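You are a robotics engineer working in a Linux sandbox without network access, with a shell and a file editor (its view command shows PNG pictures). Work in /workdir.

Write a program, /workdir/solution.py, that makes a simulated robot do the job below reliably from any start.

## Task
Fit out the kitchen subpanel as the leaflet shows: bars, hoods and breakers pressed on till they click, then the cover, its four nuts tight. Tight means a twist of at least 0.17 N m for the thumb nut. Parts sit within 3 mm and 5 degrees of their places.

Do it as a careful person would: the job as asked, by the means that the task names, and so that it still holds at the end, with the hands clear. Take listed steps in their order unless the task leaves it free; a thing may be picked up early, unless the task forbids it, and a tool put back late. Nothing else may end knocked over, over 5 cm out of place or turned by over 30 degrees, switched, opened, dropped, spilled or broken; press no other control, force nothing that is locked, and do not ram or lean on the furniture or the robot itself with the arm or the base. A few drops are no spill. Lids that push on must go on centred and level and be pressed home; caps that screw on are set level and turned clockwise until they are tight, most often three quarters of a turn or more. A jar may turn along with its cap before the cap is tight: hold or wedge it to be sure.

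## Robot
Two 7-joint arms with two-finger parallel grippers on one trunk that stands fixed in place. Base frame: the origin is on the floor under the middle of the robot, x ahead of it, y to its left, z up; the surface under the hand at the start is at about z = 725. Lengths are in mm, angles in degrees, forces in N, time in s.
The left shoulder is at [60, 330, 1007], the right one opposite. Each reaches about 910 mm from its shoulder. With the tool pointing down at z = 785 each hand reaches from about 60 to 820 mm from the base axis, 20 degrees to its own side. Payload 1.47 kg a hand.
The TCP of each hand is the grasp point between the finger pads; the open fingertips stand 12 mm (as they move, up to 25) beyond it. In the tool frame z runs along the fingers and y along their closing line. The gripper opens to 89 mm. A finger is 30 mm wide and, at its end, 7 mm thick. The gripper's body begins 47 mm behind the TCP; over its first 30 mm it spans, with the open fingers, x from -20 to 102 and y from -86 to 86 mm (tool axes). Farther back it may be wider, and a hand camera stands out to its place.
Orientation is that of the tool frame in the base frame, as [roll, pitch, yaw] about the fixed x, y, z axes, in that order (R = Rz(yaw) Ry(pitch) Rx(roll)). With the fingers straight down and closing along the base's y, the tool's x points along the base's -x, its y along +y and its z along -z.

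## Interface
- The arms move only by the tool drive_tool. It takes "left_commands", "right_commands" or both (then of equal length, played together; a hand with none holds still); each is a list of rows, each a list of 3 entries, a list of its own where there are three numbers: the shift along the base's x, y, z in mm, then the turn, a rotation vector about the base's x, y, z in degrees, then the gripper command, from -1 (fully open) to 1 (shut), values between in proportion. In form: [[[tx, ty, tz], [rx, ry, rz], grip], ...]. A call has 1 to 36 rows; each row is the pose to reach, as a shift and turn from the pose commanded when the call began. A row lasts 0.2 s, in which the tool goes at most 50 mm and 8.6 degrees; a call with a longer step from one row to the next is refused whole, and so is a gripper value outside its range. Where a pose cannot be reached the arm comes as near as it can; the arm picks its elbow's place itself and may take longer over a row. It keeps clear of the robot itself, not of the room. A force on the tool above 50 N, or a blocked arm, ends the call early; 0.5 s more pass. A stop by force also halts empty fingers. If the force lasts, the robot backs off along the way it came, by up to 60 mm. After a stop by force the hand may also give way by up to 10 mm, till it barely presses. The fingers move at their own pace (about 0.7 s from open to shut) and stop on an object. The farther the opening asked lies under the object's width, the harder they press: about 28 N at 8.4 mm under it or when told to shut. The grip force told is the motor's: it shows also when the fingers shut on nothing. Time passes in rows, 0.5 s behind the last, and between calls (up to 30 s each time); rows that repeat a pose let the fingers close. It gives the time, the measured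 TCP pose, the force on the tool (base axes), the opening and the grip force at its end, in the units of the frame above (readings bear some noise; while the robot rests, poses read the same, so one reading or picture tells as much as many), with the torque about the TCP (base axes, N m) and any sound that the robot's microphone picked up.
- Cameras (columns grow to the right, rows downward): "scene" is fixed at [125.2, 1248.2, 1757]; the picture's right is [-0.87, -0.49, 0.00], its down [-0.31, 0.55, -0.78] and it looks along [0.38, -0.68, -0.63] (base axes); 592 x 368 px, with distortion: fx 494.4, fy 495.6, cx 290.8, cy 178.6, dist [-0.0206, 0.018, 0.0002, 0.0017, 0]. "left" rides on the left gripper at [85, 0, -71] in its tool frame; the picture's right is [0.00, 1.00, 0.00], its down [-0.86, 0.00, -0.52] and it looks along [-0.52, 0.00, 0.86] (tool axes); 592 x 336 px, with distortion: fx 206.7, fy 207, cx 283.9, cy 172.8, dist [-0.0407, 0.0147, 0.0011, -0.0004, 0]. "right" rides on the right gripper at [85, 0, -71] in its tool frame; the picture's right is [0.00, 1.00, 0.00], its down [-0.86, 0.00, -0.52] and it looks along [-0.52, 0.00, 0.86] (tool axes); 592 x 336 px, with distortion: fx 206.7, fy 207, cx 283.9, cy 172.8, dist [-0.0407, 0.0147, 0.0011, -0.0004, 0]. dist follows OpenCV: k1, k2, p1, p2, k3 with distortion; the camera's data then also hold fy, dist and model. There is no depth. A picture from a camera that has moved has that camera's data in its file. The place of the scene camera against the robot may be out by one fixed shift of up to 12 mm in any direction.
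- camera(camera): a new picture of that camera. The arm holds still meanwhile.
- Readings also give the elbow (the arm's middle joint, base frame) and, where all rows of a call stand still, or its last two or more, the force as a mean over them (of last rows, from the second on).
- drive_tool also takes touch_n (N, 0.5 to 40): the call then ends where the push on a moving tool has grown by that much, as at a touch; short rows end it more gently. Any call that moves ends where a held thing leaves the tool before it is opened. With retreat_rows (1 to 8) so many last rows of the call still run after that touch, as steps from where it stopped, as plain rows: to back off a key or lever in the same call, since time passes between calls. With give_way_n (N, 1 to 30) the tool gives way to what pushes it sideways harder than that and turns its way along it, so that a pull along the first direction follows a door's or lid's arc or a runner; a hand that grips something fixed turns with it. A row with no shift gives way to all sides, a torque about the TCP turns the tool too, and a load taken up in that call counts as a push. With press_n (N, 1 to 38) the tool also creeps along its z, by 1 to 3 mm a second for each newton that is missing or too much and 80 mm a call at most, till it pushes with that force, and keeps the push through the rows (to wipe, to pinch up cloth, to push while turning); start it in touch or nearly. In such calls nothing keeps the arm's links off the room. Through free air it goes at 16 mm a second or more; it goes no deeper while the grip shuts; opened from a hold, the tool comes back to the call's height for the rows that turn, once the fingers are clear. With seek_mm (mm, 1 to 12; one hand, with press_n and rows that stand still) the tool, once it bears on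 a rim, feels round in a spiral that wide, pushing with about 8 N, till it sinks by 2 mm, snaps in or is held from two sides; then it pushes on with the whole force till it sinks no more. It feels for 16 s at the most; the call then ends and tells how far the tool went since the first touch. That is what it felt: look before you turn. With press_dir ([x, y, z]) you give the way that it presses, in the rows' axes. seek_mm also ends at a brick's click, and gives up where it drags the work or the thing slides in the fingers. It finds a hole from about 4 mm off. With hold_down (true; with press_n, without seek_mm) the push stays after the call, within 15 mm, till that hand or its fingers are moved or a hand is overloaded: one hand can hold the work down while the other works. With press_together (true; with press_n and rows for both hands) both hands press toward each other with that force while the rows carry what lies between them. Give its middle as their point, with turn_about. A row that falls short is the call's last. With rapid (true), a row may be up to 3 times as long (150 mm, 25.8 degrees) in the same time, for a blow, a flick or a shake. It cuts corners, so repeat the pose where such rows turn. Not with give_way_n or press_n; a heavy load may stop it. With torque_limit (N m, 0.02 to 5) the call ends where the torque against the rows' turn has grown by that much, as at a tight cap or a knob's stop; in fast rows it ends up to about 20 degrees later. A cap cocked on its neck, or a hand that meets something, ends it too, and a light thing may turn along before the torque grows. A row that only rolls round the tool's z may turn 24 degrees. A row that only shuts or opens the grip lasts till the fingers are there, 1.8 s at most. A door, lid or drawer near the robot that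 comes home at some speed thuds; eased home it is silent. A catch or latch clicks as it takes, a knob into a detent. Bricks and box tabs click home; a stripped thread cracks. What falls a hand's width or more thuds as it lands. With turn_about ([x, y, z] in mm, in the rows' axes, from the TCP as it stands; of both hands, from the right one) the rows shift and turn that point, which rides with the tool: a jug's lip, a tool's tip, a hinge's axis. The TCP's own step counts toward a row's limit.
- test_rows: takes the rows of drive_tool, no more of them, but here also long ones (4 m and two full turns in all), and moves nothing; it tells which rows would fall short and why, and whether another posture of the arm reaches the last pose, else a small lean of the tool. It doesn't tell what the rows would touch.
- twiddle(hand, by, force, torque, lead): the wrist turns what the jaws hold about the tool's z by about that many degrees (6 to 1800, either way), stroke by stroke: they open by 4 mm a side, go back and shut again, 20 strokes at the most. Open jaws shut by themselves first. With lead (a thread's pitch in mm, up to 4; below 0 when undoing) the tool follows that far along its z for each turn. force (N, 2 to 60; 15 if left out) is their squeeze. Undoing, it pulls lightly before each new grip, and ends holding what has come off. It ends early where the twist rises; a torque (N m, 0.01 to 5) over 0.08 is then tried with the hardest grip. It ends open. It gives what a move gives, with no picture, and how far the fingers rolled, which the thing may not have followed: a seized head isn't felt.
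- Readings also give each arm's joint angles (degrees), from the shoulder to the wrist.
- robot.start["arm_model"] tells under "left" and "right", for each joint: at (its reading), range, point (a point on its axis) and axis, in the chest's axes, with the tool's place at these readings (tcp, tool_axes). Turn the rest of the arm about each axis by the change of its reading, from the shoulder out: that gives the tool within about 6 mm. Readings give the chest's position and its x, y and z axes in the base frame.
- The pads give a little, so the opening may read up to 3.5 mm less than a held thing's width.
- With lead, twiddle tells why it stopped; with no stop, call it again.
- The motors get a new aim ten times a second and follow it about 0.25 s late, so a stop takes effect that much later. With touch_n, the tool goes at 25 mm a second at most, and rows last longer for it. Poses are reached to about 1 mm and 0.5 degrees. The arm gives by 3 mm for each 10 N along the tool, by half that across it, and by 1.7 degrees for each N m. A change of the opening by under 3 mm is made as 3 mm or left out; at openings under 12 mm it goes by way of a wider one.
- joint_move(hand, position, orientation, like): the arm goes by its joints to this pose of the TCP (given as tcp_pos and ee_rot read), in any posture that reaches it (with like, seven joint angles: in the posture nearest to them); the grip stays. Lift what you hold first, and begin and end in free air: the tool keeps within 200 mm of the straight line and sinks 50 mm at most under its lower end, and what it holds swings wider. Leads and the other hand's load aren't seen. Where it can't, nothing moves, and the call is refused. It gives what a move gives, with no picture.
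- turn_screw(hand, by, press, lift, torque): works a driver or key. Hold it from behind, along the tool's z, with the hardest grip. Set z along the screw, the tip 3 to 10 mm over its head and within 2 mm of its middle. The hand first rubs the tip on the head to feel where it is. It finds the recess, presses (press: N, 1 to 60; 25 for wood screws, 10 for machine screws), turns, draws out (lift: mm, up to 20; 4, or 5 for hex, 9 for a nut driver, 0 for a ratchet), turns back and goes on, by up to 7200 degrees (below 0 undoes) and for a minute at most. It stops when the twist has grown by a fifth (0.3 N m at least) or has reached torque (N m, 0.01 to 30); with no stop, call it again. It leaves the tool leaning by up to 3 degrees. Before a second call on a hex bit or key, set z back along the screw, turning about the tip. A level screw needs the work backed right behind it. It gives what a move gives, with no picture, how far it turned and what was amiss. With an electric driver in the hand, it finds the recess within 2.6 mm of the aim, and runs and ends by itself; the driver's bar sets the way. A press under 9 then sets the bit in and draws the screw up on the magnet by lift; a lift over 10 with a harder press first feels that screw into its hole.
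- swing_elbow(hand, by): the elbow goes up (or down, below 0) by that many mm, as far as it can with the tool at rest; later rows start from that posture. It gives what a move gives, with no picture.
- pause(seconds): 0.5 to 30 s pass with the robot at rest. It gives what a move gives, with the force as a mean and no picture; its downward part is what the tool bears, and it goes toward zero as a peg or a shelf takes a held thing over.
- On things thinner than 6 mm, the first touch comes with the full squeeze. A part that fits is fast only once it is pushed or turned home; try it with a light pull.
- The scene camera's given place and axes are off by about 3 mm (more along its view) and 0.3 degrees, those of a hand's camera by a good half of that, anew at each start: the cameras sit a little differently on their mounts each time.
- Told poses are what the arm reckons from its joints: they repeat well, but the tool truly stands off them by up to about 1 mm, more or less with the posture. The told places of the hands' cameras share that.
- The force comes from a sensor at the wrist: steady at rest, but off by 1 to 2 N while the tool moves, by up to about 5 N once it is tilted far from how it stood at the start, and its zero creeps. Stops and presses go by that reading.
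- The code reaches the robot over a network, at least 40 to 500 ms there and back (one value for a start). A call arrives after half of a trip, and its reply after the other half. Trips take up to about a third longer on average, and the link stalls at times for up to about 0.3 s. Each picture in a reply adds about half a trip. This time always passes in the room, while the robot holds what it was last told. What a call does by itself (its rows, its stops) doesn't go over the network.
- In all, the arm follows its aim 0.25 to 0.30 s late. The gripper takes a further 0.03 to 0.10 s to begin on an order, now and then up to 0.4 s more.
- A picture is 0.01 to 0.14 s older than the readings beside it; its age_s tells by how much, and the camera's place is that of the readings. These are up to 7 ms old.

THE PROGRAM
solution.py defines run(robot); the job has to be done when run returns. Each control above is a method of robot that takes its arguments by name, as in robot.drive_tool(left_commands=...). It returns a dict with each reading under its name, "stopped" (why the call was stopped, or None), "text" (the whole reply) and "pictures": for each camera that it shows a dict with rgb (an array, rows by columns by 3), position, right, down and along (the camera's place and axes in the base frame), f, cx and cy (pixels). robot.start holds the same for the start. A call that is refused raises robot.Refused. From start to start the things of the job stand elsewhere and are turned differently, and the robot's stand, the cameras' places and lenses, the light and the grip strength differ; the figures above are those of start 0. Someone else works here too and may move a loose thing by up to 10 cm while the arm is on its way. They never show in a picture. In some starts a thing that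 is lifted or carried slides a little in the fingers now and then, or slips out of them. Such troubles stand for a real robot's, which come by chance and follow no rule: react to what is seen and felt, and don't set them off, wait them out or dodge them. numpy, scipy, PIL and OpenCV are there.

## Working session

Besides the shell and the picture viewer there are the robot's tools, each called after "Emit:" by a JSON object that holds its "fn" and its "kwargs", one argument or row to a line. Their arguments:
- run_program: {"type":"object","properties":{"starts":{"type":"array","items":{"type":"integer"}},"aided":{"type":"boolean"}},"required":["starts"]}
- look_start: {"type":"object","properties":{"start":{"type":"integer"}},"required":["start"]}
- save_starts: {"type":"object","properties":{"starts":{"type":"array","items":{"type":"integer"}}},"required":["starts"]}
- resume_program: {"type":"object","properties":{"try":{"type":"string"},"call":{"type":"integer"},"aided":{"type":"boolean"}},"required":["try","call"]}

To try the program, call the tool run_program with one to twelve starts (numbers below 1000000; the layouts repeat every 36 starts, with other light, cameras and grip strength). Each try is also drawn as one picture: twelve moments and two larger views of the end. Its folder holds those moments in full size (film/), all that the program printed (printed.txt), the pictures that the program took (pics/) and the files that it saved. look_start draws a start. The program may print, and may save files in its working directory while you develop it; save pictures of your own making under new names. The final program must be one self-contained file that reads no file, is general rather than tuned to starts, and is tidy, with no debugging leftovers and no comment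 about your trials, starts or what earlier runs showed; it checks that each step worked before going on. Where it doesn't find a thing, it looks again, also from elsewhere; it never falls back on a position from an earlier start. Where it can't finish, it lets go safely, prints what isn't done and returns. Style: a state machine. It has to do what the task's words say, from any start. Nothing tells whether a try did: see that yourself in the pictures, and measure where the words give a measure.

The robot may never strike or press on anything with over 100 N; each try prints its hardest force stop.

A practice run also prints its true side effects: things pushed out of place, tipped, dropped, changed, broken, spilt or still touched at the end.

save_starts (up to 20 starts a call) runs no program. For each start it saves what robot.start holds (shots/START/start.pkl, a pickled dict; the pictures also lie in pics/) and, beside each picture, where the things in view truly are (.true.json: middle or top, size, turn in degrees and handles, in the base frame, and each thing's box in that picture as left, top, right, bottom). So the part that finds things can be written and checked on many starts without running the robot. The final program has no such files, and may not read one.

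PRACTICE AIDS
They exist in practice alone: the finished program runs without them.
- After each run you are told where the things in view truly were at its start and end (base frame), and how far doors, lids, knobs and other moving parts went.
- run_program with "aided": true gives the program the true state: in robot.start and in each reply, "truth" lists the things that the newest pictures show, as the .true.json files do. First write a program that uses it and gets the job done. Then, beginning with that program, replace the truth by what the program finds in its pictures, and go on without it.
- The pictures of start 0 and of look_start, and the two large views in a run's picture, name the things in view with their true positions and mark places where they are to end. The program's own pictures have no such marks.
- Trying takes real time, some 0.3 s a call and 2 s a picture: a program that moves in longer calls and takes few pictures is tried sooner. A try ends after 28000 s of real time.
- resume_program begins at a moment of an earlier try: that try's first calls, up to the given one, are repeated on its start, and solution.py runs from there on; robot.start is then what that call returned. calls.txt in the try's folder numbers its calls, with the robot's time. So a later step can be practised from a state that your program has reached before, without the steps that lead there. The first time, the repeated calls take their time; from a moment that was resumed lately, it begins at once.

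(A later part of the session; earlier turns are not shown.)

View /workdir/v/t.png

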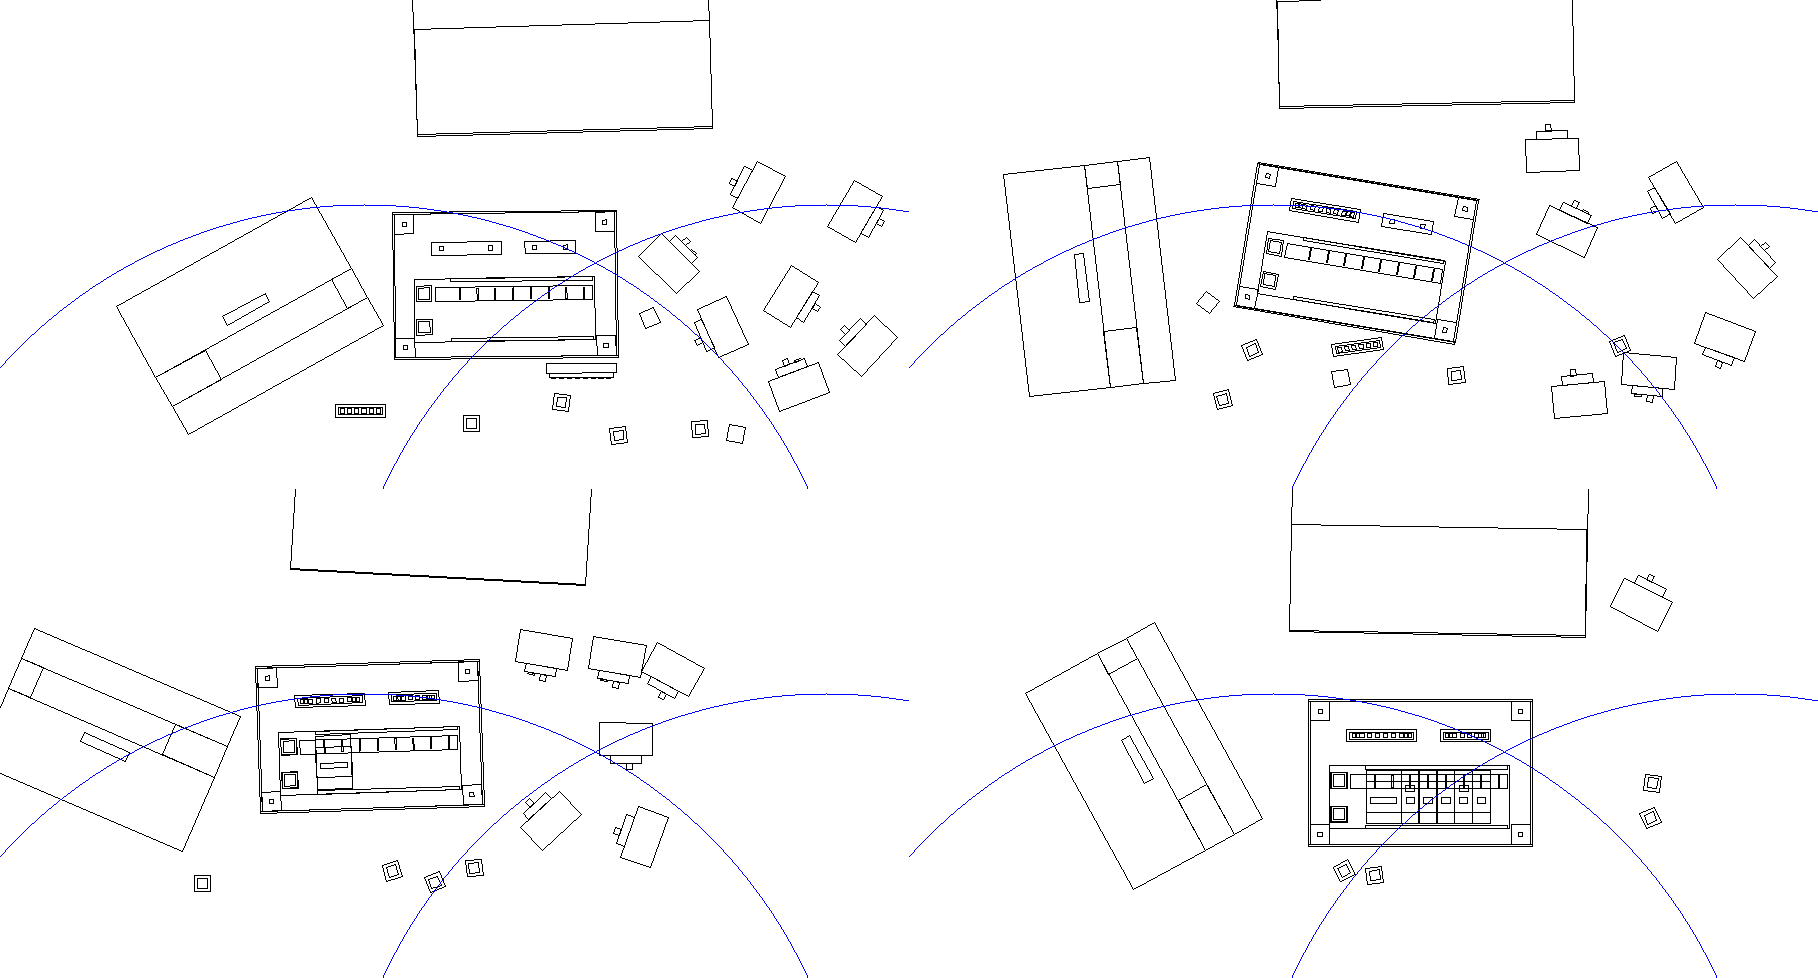

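```bash
cd /workdir && for r in runs/021_start10* runs/018_*; do echo "$r: $(grep -E '^!!' $r/log.txt | sed 's/!! Setback in //' | cut -c1-70 | tr '\n' ';') thuds $(grep -c thud $r/log.txt)"; done
```

```text
runs/021_start100: put_down: something lies where the nut was to go;!! The subpanel is fitted out.; thuds 0
runs/021_start101: hand_over: stopped in row 6 (right hand): the held thing left the tool;choose: no way to go on with the single breaker;choose: no way to go on with the single breaker;choose: no way to go on with the single breaker;choose: no way to go on with the single breaker;choose: no way to go on with the single breaker;choose: no way to go on with the single breaker;choose: no way to go on with the single breaker;choose: no way to go on with the single breaker;choose: no way to go on with the single breaker;choose: no way to go on with the single breaker;!! Not done: single breaker, cover, nut, nut, nut, nut; thuds 0
runs/021_start102: pick: the fingers missed the ground bar;insert: stopped in row 4 (left hand): the held thing left the tool; th;put_down: stopped in row 14 (left hand): the held thing left the tool;;hand_over: stopped in row 5 (right hand): the held thing left the tool;insert: stopped in row 8 (left hand): the held thing left the tool; th;insert: stopped in row 4 (left hand): the held thing left the tool; th;screw: the nut isn't tight after 731 degrees: it turns too hard, or th;screw: the nut isn't tight after 520 degrees: the grip shut on nothing;!! The subpanel is fitted out.; thuds 2
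runs/021_start103: insert: the single breaker doesn't go into its seat;push: the single breaker doesn't click;screw: the nut isn't tight after 0 degrees: the jaws are shut, and hol;!! The subpanel is fitted out.; thuds 0
runs/021_start104: !! The subpanel is fitted out.; thuds 0
runs/021_start105: hand_over: stopped in row 5 (right hand): the held thing left the tool;hand_over: stopped in row 5 (right hand): the held thing left the tool;!! The subpanel is fitted out.; thuds 0
runs/021_start106: hand_over: stopped in row 8 (right hand): the held thing left the tool;insert: the ground bar slipped out;drag: the fingertips missed the ground bar;fish: the fallen ground bar doesn't come out;hand_over: stopped in row 6 (right hand): the held thing left the tool;hand_over: stopped in row 5 (right hand): the held thing left the tool;!! The subpanel is fitted out.; thuds 1
runs/021_start107: !! The subpanel is fitted out.; thuds 0
runs/018_start0: put_down: stopped in row 7 (left hand): the held thing left the tool; ;pull: the left hand fell short;!! The subpanel is fitted out.; thuds 0
runs/018_start13: pull: the left hand fell short;pull: the left hand fell short;pull: the right hand fell short;insert: stopped in row 4 (right hand): the held thing left the tool; t;!! The subpanel is fitted out.; thuds 0
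runs/018_start16: insert: stopped in row 10 (left hand): the held thing left the tool; t;put_down: stopped in row 10 (right hand): the held thing left the tool;pull: the left hand fell short;!! The subpanel is fitted out.; thuds 1
runs/018_start20: insert: stopped in row 8 (left hand): the held thing left the tool; th;choose: no way to go on with the ground fault breaker;choose: no way to go on with the ground fault breaker;choose: no way to go on with the ground fault breaker;choose: no way to go on with the ground fault breaker;choose: no way to go on with the ground fault breaker;choose: no way to go on with the ground fault breaker;!! Not done: ground fault breaker, single breaker, single breaker, sin; thuds 0
```

```bash
cd /workdir && grep -E "^(PLAN|strays|!!|   stray)" runs/021_start102/log.txt | cut -c1-210 | sed 's/PLAN //' | grep -vE "^(neutral|hood|double|single).*HO" | tail -32; echo; grep -E "^(PLAN|strays|!!|   stray)" runs/021_start106/log.txt | cut -c1-210 | sed 's/PLAN //' | head -22; cat dev/lg.sh dev/ev.sh
```

```text
hood left cost 22.9 w19 at [592.2 459.1 754.5] tilt 0 up [1. 0. 0.] -> None [491.  278.1 754.5] tilt 0 up [1. 0. 0.]
!! Setback in put_down: stopped in row 14 (left hand): the held thing left the tool; the commanded pose is now the measured one
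hood left cost 18.4 w23 at [451.8 401.5 761.6] tilt 30 up [-1. -0.  0.] -> None [498.4 276.4 753. ] tilt 60 up [0. 0. 1.]
hood left cost 5.3 w23 at [516.5 294.1 752.9] tilt 0 up [0. 0. 1.] -> (-116, -59, 35.5) [643.1 363.4 788.4] tilt 0 up [0. 0. 1.]
ground fault breaker right cost 10.9 w76 at [647.2 -22.2 747.1] tilt 0 up [1. 0. 0.] -> HO [508.1  89.5 846.3] g2 [ 5.   0.  71.4] (-14.200000000000003, -35, 16) [651.6 255.7 812.4] tilt 0 up [0. 0. 1.]
ground fault breaker right cost 9.2 w76 at [722.9 -97.5 749.6] tilt 15 up [1. 0. 0.] -> HO [520.  -26.6 849.6] g2 [-0.   0.  71.4] (62.0, -35, 16) [645.  185.3 812.4] tilt 0 up [0. 0. 1.]
!! Setback in hand_over: stopped in row 5 (right hand): the held thing left the tool; the commanded pose is now the measured one
!! Setback in insert: stopped in row 8 (left hand): the held thing left the tool; the commanded pose is now the measured one
single breaker left cost 19.8 w44 at [572.5  12.7 754.1] tilt 60 up [1. 0. 0.] -> (112.79999999999998, -35, 16) [639.1 116.6 813.3] tilt 30 up [0. 0. 1.]
enclosure left cost 1.0 w3 at [581.5 252.8 796.5] tilt 0 up [0. 0. 1.] -> None [541.5 272.8 796.5] tilt 0 up [0. 0. 1.]
cover left cost 3.6 w14 at [647.3 594.8 756. ] tilt 0 up [0. 0. 1.] -> (0, 0, 63.5) [659.9 255.3 819.5] tilt 0 up [0. 0. 1.]
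!! Setback in insert: stopped in row 4 (left hand): the held thing left the tool; the commanded pose is now the measured one
cover left cost 3.6 w14 at [644.7 595.2 756. ] tilt 0 up [0. 0. 1.] -> (0, 0, 63.5) [661.1 256.2 819.5] tilt 0 up [0. 0. 1.]
nut left cost 7.3 w24 at [490.5 379.3 753.9] tilt 0 up [0. 0. 1.] -> (-143, -88, 65.5) [575.4 407.7 819.4] tilt 0 up [0. 0. 1.]
nut left cost 9.9 w24 at [400.3 143.8 753.9] tilt 0 up [0. 0. 1.] -> (143, 88, 65.5) [724.3 105.9 819.4] tilt 0 up [0. 0. 1.]
!! Setback in screw: the nut isn't tight after 731 degrees: it turns too hard, or the strokes slip, at about 0.13 N m
   stray nut merit 1.99 [691.  109.3 798.7] err 
strays [('nut', array([143.4,  54.2,  73.7]), array([691. , 109.3, 798.7]), array([ 0., -0., -1.]))] missing 0
nut left cost 50.5 w24 at [691.1 109.4 821.7] tilt 0 up [ 0. -0. -1.] -> None [571.8  18.6 756. ] tilt 1 up [-0. -0. -1.]
nut left cost 11.6 w24 at [407.  359.9 753.9] tilt 0 up [0. 0. 1.] -> (143, 88, 65.5) [724.8 106.8 819.4] tilt 0 up [0. 0. 1.]
nut right cost 7.2 w24 at [ 638.8 -178.3  753.9] tilt 0 up [0. 0. 1.] -> (143, -88, 65.5) [549.8 121.1 819.4] tilt 0 up [0. 0. 1.]
nut right cost 46.4 w24 at [574.4  17.  756.6] tilt 30 up [ 0.  0. -1.] -> None [548.1  18.8 752.9] tilt 60 up [1. 0. 0.]
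nut right cost 46.4 w24 at [548.6  20.4 756.6] tilt 30 up [ 0. -0. -1.] -> None [548.1  18.8 752.9] tilt 60 up [1. 0. 0.]
nut right cost 46.4 w24 at [556.8  18.2 756.6] tilt 30 up [ 0.  0. -1.] -> None [548.1  18.8 752.9] tilt 60 up [1. 0. 0.]
nut left cost 8.4 w24 at [547.   13.8 753.9] tilt 0 up [0. 0. 1.] -> (-143, 88, 65.5) [750.4 391.2 819.4] tilt 0 up [0. 0. 1.]
!! Setback in screw: the nut isn't tight after 520 degrees: the grip shut on nothing
   stray nut merit 1.90 [750.1 353.7 805.8] err 
strays [('nut', array([-104.5,   93.1,   80.8]), array([750.1, 353.7, 805.8]), array([ 0.2,  0.2, -1. ]))] missing 0
nut left cost 49.2 w24 at [746.8 350.4 823.3] tilt 15 up [ 0.2  0.2 -1. ] -> None [632.2 499.1 753. ] tilt 2 up [-0. -0. -1.]
nut left cost 15.8 w24 at [623.9 518.1 753. ] tilt 60 up [1. 0. 0.] -> None [631.7 514.8 756.6] tilt 30 up [0. 0. 1.]
nut left cost 8.3 w24 at [631.1 503.4 753.9] tilt 0 up [0. 0. 1.] -> (-143, 88, 65.5) [748.3 393.2 819.4] tilt 0 up [0. 0. 1.]
!! The subpanel is fitted out.

enclosure left cost 0.7 w3 at [575.4 152.  796.5] tilt 0 up [0. 0. 1.] -> None [565.4 182.  796.5] tilt 0 up [0. 0. 1.]
neutral bar left cost 7.0 w10 at [512.8 102.3 765.4] tilt 0 up [0. 0. 1.] -> (-55, 53, 34) [713.6 242.3 799.4] tilt 0 up [0. 0. 1.]
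ground bar right cost 14.8 w72 at [494.2 252.2 751.3] tilt 15 up [ 0. -1.  0.] -> HO [520.  101.7 863.6] g2 [-0.  0. 32.] (65, 53, 34) [724.2 123.2 791. ] tilt 0 up [0. 0. 1.]
!! Setback in hand_over: stopped in row 8 (right hand): the held thing left the tool; the commanded pose is now the measured one
ground bar right cost 9.7 w0 at [528.3 224.7 764.1] tilt 15 up [0. 1. 0.] -> None [493.4 221.1 764.1] tilt 15 up [0. 1. 0.]
ground bar left cost 10.3 w0 at [529.8 223.4 763.3] tilt 21 up [0. 1. 0.] -> None [494.9 219.8 763.3] tilt 21 up [0. 1. 0.]
ground bar left cost 16.7 w72 at [531. 227. 753.] tilt 30 up [0. 1. 0.] -> None [ 617.2 -199.6  753. ] tilt 30 up [0. 1. 0.]
ground bar right cost 10.4 w72 at [ 626.2 -204.9  747.9] tilt 0 up [0. 1. 0.] -> HO [ 520.  -227.4  862.6] g2 [-0.  0. 32.] (65, 53, 34) [725.9 124.3 791. ] tilt 0 up [0. 0. 1.]
!! Setback in insert: the ground bar slipped out
   stray ground bar merit 2.19 [706.2 110.5 746.9] err 
strays [('ground bar', array([76.8, 31.9, 21.9]), array([706.2, 110.5, 746.9]), array([-0.3,  1. , -0.1]))] missing 0
ground bar left cost 23.2 w0 at [698.6 106.2 788.7] tilt 21 up [-0.3  1.  -0.1] -> None [695.  141.  788.7] tilt 21 up [-0.3  1.  -0.1]
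!! Setback in drag: the fingertips missed the ground bar
   stray ground bar merit 2.40 [706.6 112.  744.3] err 
strays [('ground bar', array([75.5, 32.5, 19.3]), array([706.6, 112. , 744.3]), array([-0.,  1., -0.]))] missing 0
ground bar left cost 26.3 w0 at [697.6 112.  777.8] tilt 0 up [-0.  1. -0.] -> None [698.7 102.  777.8] tilt 0 up [-0.  1. -0.]
   stray ground bar merit 2.04 [706.4 114.7 749.7] err 
strays [('ground bar', array([72.7, 33.4, 24.7]), array([706.4, 114.7, 749.7]), array([-0.4,  0.9,  0.1]))] missing 0
ground bar left cost 34.0 w26 at [700.4 137.6 783.8] tilt 21 up [-0.4  0.9  0.1] -> None [ 635.5 -188.5  765.5] tilt 46 up [-0.  1.  0.]
!! Setback in fish: the fallen ground bar doesn't come out
   stray ground bar merit 1.94 [705.3 110.9 738.5] err 
strays [('ground bar', array([76.1, 32. , 13.5]), array([705.3, 110.9, 738.5]), array([0. , 1. , 0.2]))] missing 0
# usage: lg.sh run from to : compact log between call numbers
awk -v a=$2 -v b=$3 '{n=($1=="==")?$2:$1; if(n ~ /^[0-9]+$/) cur=n; if(cur>=a && cur<=b) print}' /workdir/runs/$1/log.txt | sed -E 's/ +/ /g; s/\[ /[/g; s/ T \[[^]]*\]//; s/ real [0-9]+ cpu [0-9]+//; s/\. /. /g' | if [ -z "$4" ]; then sed -E 's/ q \[[^]]*\]//'; else cat; fi | sed -E "s/stopped in row ([0-9]+) .(left|right) hand.: the force on the tool changed.*/TOUCH\1/; s/the (left|right) tool went since the first touch/went/; s/.press_n.: /P/; s/.touch_n.: /T/; s/, .give_way_n.: / G/; s/, .seek_mm.: / S/; s/stopped in row [0-9]+ .(left|right) hand./STOP/" | cut -c1-${5:-240}
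bash /workdir/dev/lg.sh $1 $2 $3 | grep -v -E 'joint0|== [0-9]+ (choose|leave|recover|press)' | awk '/== [0-9]+ survey/{s=1; print} /^\[\(/{s=0; next} !s' | grep -v -E ' drive([0-9]+) \[[^]]*\] F \[[^]]*\] o [0-9.]+ $' | grep -v -E '\{P[0-9.]+ G1\} .* o [0-9.]+ $' | sed -E 's/; the commanded pose is now the measured one//; s/ F \[[^]]*\]//; s/\{T4.0\}/T/' | cut -c1-${4:-200}
```

```bash
cd /workdir && grep -n "Setback in screw" runs/021_start102/log.txt | cut -c1-60; for n in $(grep -n "Setback in screw" runs/021_start102/log.txt | cut -d: -f1); do sed -n "$((n-22)),$((n))p" runs/021_start102/log.txt | sed -E 's/ q \[[^]]*\]//; s/ +/ /g; s/stopped in row ([0-9]+) .(left|right) hand.: the force on the tool changed.*/TOUCH\1/' | cut -c1-230; echo; done; python3 dev/nuts.py 021 | cut -c1-200
```

```text
794:!! Setback in screw: the nut isn't tight after 731 degre
1037:!! Setback in screw: the nut isn't tight after 520 degr
713 t1459 l drive8 [400.1 580.4 940.3] F [-0.4 1.3 0.6] T [-0.18, -0.08, 0.0] o 37.3 
PLAN nut left cost 9.9 w24 at [400.3 143.8 753.9] tilt 0 up [0. 0. 1.] -> (143, 88, 65.5) [724.3 105.9 819.4] tilt 0 up [0. 0. 1.]
== 714 pick real 1464 cpu 102
715 t1464 l drive13 [401. 143.4 845.2] F [-0.3 1.4 1.1] T [-0.19, -0.05, 0.0] o 37.3 
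 align a0716_nut met 0.77 moved [-0.5 -0.7 -0.4] [ 0. -0. 0.] err yaw 163.28 
717 t1469 l drive20 {'touch_n': 4.0} [400. 143.4 753.4] F [-0.5 1.2 0.9] T [-0.16, -0.09, 0.01] o 37.3 
718 t1470 l drive1 [400. 143.4 753.5] F [-0.5 1.4 1.2] T [-0.16, -0.08, 0.0] o 24.8 
 align a0719_nut met 0.62 moved [-0.5 0.3 0.3] [ 0. 0.1 -0. ] err yaw 163.60 
== 719 insert real 1472 cpu 103
720 t1475 l drive20 [724.3 105.6 849.1] F [-0.9 1.3 0.5] T [-0.18, -0.14, 0.0] o 24.8 
 align a0721_nut met 0.88 moved [-0.3 -0. 1.1] [ 0. 0.7 -0. ] err yaw 174.60 
 align a0721_enclosure met 0.71 moved [-0.2 -0.8 1. ] [0. 0. 0.3] err yaw -95.02 
722 t1478 l drive3 {'touch_n': 4.0} [727.2 105.6 839.4] F [-0.3 1.4 0.1] T [-0.19, -0.05, -0.01] o 24.8 
 align a0723_nut met 0.87 moved [-0.3 -0. -0. ] [ 0. 0.4 -0. ] err yaw 175.20 
 align a0723_enclosure met 0.78 moved [-0.2 0.6 0.9] [ 0. -0. 0.1] err yaw -94.95 
724 t1480 l drive4 {'touch_n': 4.0} [725.6 106. 830.5] F [-0.7 1.2 0.5] T [-0.15, -0.11, 0.0] o 24.4 TOUCH4
725 t1482 l drive5 {'press_n': 6, 'give_way_n': 1} [726.6 106.5 830.7] F [-1.3 0.9 5.6] T [-0.23, -0.04, 0.0] o 24.4 
726 t1486 l drive5 {'press_n': 10, 'seek_mm': 4} [726.4 105.5 825.5] F [-0.8 1.1 1.9] T [-0.16, -0.09, 0.0] o 23.2 the left tool went since the first touch: [-0.2, -0.9, -5.3] | stopped in row 5 (left hand): it sank and bears agai
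== 726 screw real 1503 cpu 105
727 t1488 l drive1 [726.3 105.5 825.3] F [-0.5 1.3 0.7] T [-0.17, -0.07, 0.0] o 36.1 
728 t1489 l drive1 [725.8 106.7 825.6] F [-0.8 1.1 0.7] T [-0.15, -0.14, 0.0] o 36.1 
729 t1559 l twidd0 {'by': 1800, 'lead': 1.0, 'torque': 0.28} [723.8 104.9 823.8] F [-0.5 1.6 0.3] T [-0.22, -0.08, -0.01] o 12.9 fingers rolled: 731.0 | strokes: 9 | stopped: it turns too hard, or the strokes slip, at about 0.13 N
!! Setback in screw: the nut isn't tight after 731 degrees: it turns too hard, or the strokes slip, at about 0.13 N m

968 t2274 l joint0 [399.9 579.8 939.9] F [0.2 2.1 1.6] T [-0.31, 0.05, -0.01] o 88.8 
PLAN nut left cost 8.4 w24 at [547. 13.8 753.9] tilt 0 up [0. 0. 1.] -> (-143, 88, 65.5) [750.4 391.2 819.4] tilt 0 up [0. 0. 1.]
== 969 pick real 2387 cpu 141
970 t2278 l drive16 [547.1 13.7 833.6] F [0.5 2. 1.5] T [-0.3, 0.08, -0.02] o 36.1 
 align a0971_nut met 0.34 moved [ 1.4 -1.2 0. ] [0. 0. 0.] err yaw 147.03 
972 t2282 l drive17 {'touch_n': 4.0} [548.6 13.5 753.7] F [0.3 2.1 1.8] T [-0.29, 0.06, -0.01] o 36.1 
973 t2283 l drive1 [548.6 13.5 753.8] F [0. 2.1 1.9] T [-0.29, 0.01, -0.01] o 24.8 
 align a0974_nut met 0.47 moved [-2.9 0.3 -0.1] [-0. -0. -0.] err yaw 147.20 
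== 974 insert real 2393 cpu 141
975 t2289 l drive24 [752.8 391.1 849.9] F [0.1 1.9 1.2] T [-0.27, 0.02, -0.02] o 24.8 
 align a0976_nut met 0.40 moved [-0.2 -0.2 0.1] [-0. 0.1 0. ] err yaw 174.80 
 align a0976_enclosure met 0.70 moved [ 0.1 -0.4 -0.5] [ 0. -0. 0.1] err yaw -95.18 
977 t2291 l drive3 {'touch_n': 4.0} [753. 390.8 836.5] F [0.1 1.8 1. ] T [-0.25, 0.03, -0.01] o 24.8 
 align a0978_nut met 0.39 moved [-0.1 0. 0.1] [-0. -0.1 0. ] err yaw 174.90 
 align a0978_enclosure met 0.66 moved [ 0.2 -0.1 -0.3] [ 0. -0. 0.] err yaw -95.17 
979 t2292 l drive3 {'touch_n': 4.0} [753.7 389.8 829.2] F [0. 0.8 2.1] T [-0.34, -0.03, -0.01] o 24.8 TOUCH3
980 t2294 l drive5 {'press_n': 6, 'give_way_n': 1} [753.6 389.9 829.2] F [-1.6 0.5 5.9] T [-0.34, 0.05, -0.01] o 24.8 
981 t2298 l drive5 {'press_n': 10, 'seek_mm': 4} [754.7 385. 820.4] F [0.7 0.8 2.5] T [-0.33, 0.05, -0.02] o 16.1 the left tool went since the first touch: [0.9, -4.9, -8.8] | stopped in row 5 (left hand): it sank and bears again,
== 981 screw real 2412 cpu 141
982 t2299 l drive1 [754.7 385.1 820.3] F [0.1 1.9 1.7] T [-0.27, 0.04, -0.02] o 36.3 
983 t2300 l drive2 [750.8 389.9 824.9] F [0.2 2. 1.9] T [-0.29, 0.03, -0.02] o 36.3 
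984 t2341 l twidd0 {'by': 1800, 'lead': 1.0, 'torque': 0.28} [747.1 389.2 823.6] F [-1. 4.3 1.4] T [-0.22, 0.03, -0.05] o 5.5 fingers rolled: 520.0 | strokes: 4 | stopped: the grip shut on nothing
!! Setback in screw: the nut isn't tight after 520 degrees: the grip shut on nothing

021_100 l 487 m.90 m.87 T*9.2/F-1 r1090 r685 r432 dz 0.7 off -1.7,1.5 endz 820.0
021_100 r 505 m.83 m.83 T*8.5/F0 r1050 r900 r205 dz 1.4 off -0.6,-0.8 endz 819.6
021_100 r 523 m.75 m.86 T*4.3/F1 r1050 r1080 r32 dz 1.2 off -1.2,-0.7 endz 819.4
021_100 l 579 m.78 m.81 T*8.9/F-0 r1070 r900 r203 dz 1.8 off -1.9,1.3 endz 817.2
021_102 l 699 m.74 m.78 T*10.5/F1 P10.5/F6 S3.9/F2(-3.3, -1.2, -6.7) r1080 r900 r181 dz 1.3 off 0.4,0.0 endz 817.9
021_102 l 719 m.88 m.87 T*10.0/F0 P10.2/F6 S5.0/F2(-0.2, -0.9, -5.3) r731 screw: the nut isn't tight after 731 dz 1.1 off -2.6,-0.6 endz 823.8
021_102 l 825 m.92 m.95 T*10.7/F1 P10.7/F6 S4.6/F2(-3.6, -1.3, -6.2) r1080 r900 r182 dz 1.0 off -0.2,0.1 endz 819.2
021_102 r 845 m.88 m.88 T*10.2/F0 r1080 r1080 r9 dz 1.4 off -1.5,-1.6 endz 820.8
021_102 l 974 m.40 m.39 T*9.6/F2 P9.6/F6 S0.8/F2(0.9, -4.9, -8.8) r520 screw: the nut isn't tight after 520 dz 0.2 off -7.6,4.2 endz 823.6
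021_102 l 1117 m.78 m.76 T*10.4/F1 P10.5/F6 S4.8/F2(-1.1, -0.6, -5.8) r1060 r900 r210 dz 0.8 off -1.1,-0.1 endz 818.1
021_103 l 597 m.83 m.91 T*4.3/F0 r1090 r1028 dz 2.1 off -0.8,0.0 endz 821.8
021_103 l 615 m.71 m.73 T*10.0/F-0 P4.7/F-2 r1060 r900 r219 dz 1.3 off -0.1,-0.1 endz 815.9
021_103 r 634 m.87 m.88 T*9.6/F-0 r1070 r900 r182 dz 1.5 off -1.5,-0.7 endz 820.3
021_103 l 652 m.68 m.64 T4.4/F2 r0 screw: the nut isn't tight after 0 d dz 7.2 off -6.6,-0.2 endz 826.0
021_103 l 779 m.85 m.84 T*8.4/F-1 r1080 r1070 r16 dz 1.3 off -0.5,-0.5 endz 819.2
021_104 l 378 m.74 m.81 T*10.0/F1 P3.5/F0 r1080 r1044 dz 1.0 off -2.4,-0.3 endz 821.6
021_104 l 396 m.87 m.83 T*3.7/F0 r1080 r900 r220 dz 0.7 off -0.1,0.0 endz 820.5
021_104 l 414 m.60 m.75 T*5.5/F0 r1110 r900 r183 dz 1.0 off -0.7,-0.3 endz 824.1
021_104 l 432 m.80 m.80 T*4.2/F0 r1060 r900 r220 dz 1.7 off -1.6,-0.1 endz 821.3
021_105 l 482 m.78 m.79 T*8.4/F0 r1090 r900 r183 dz 0.5 off -0.7,-0.8 endz 818.2
021_105 l 500 m.67 m.81 T*6.6/F1 r1060 r1080 r44 dz -0.1 off -2.2,1.7 endz 820.1
021_105 l 518 m.82 m.85 T*8.0/F0 r1090 r1080 r10 dz 1.9 off -2.2,1.3 endz 818.2
021_105 l 548 m.76 m.79 T*10.3/F1 P5.6/F-2 r1070 r900 r220 dz 0.3 off -0.7,0.4 endz 820.4
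021_106 l 879 m.75 m.78 T*4.7/F1 r1090 r900 r204 dz 0.4 off -0.9,0.0 endz 818.0
021_106 l 897 m.72 m.79 T*4.9/F1 r1060 r900 r211 dz 0.5 off -1.8,1.0 endz 817.9
021_106 l 915 m.64 m.71 T*4.8/F1 r1090 r900 r181 dz 0.5 off -0.5,0.2 endz 818.0
021_106 l 933 m.76 m.81 T*8.7/F-0 r1070 r900 r205 dz 0.8 off -1.0,-0.3 endz 820.8
021_107 l 415 m.82 m.84 T*5.3/F1 r1090 r1080 r1 dz 0.9 off -1.4,-0.3 endz 817.7
021_107 r 433 m.81 m.78 T*9.4/F-1 r1070 r1090 r10 dz 0.8 off -1.3,-0.9 endz 819.8
021_107 r 451 m.91 m.85 T*10.1/F0 P10.1/F6 S3.9/F0(-2.5, -1.6, -6.1) r1070 r1073 dz 1.4 off 0.1,0.5 endz 820.9
021_107 l 483 m.76 m.76 T*5.4/F1 r1070 r890 r207 dz 0.6 off 0.5,0.2 endz 816.9
```

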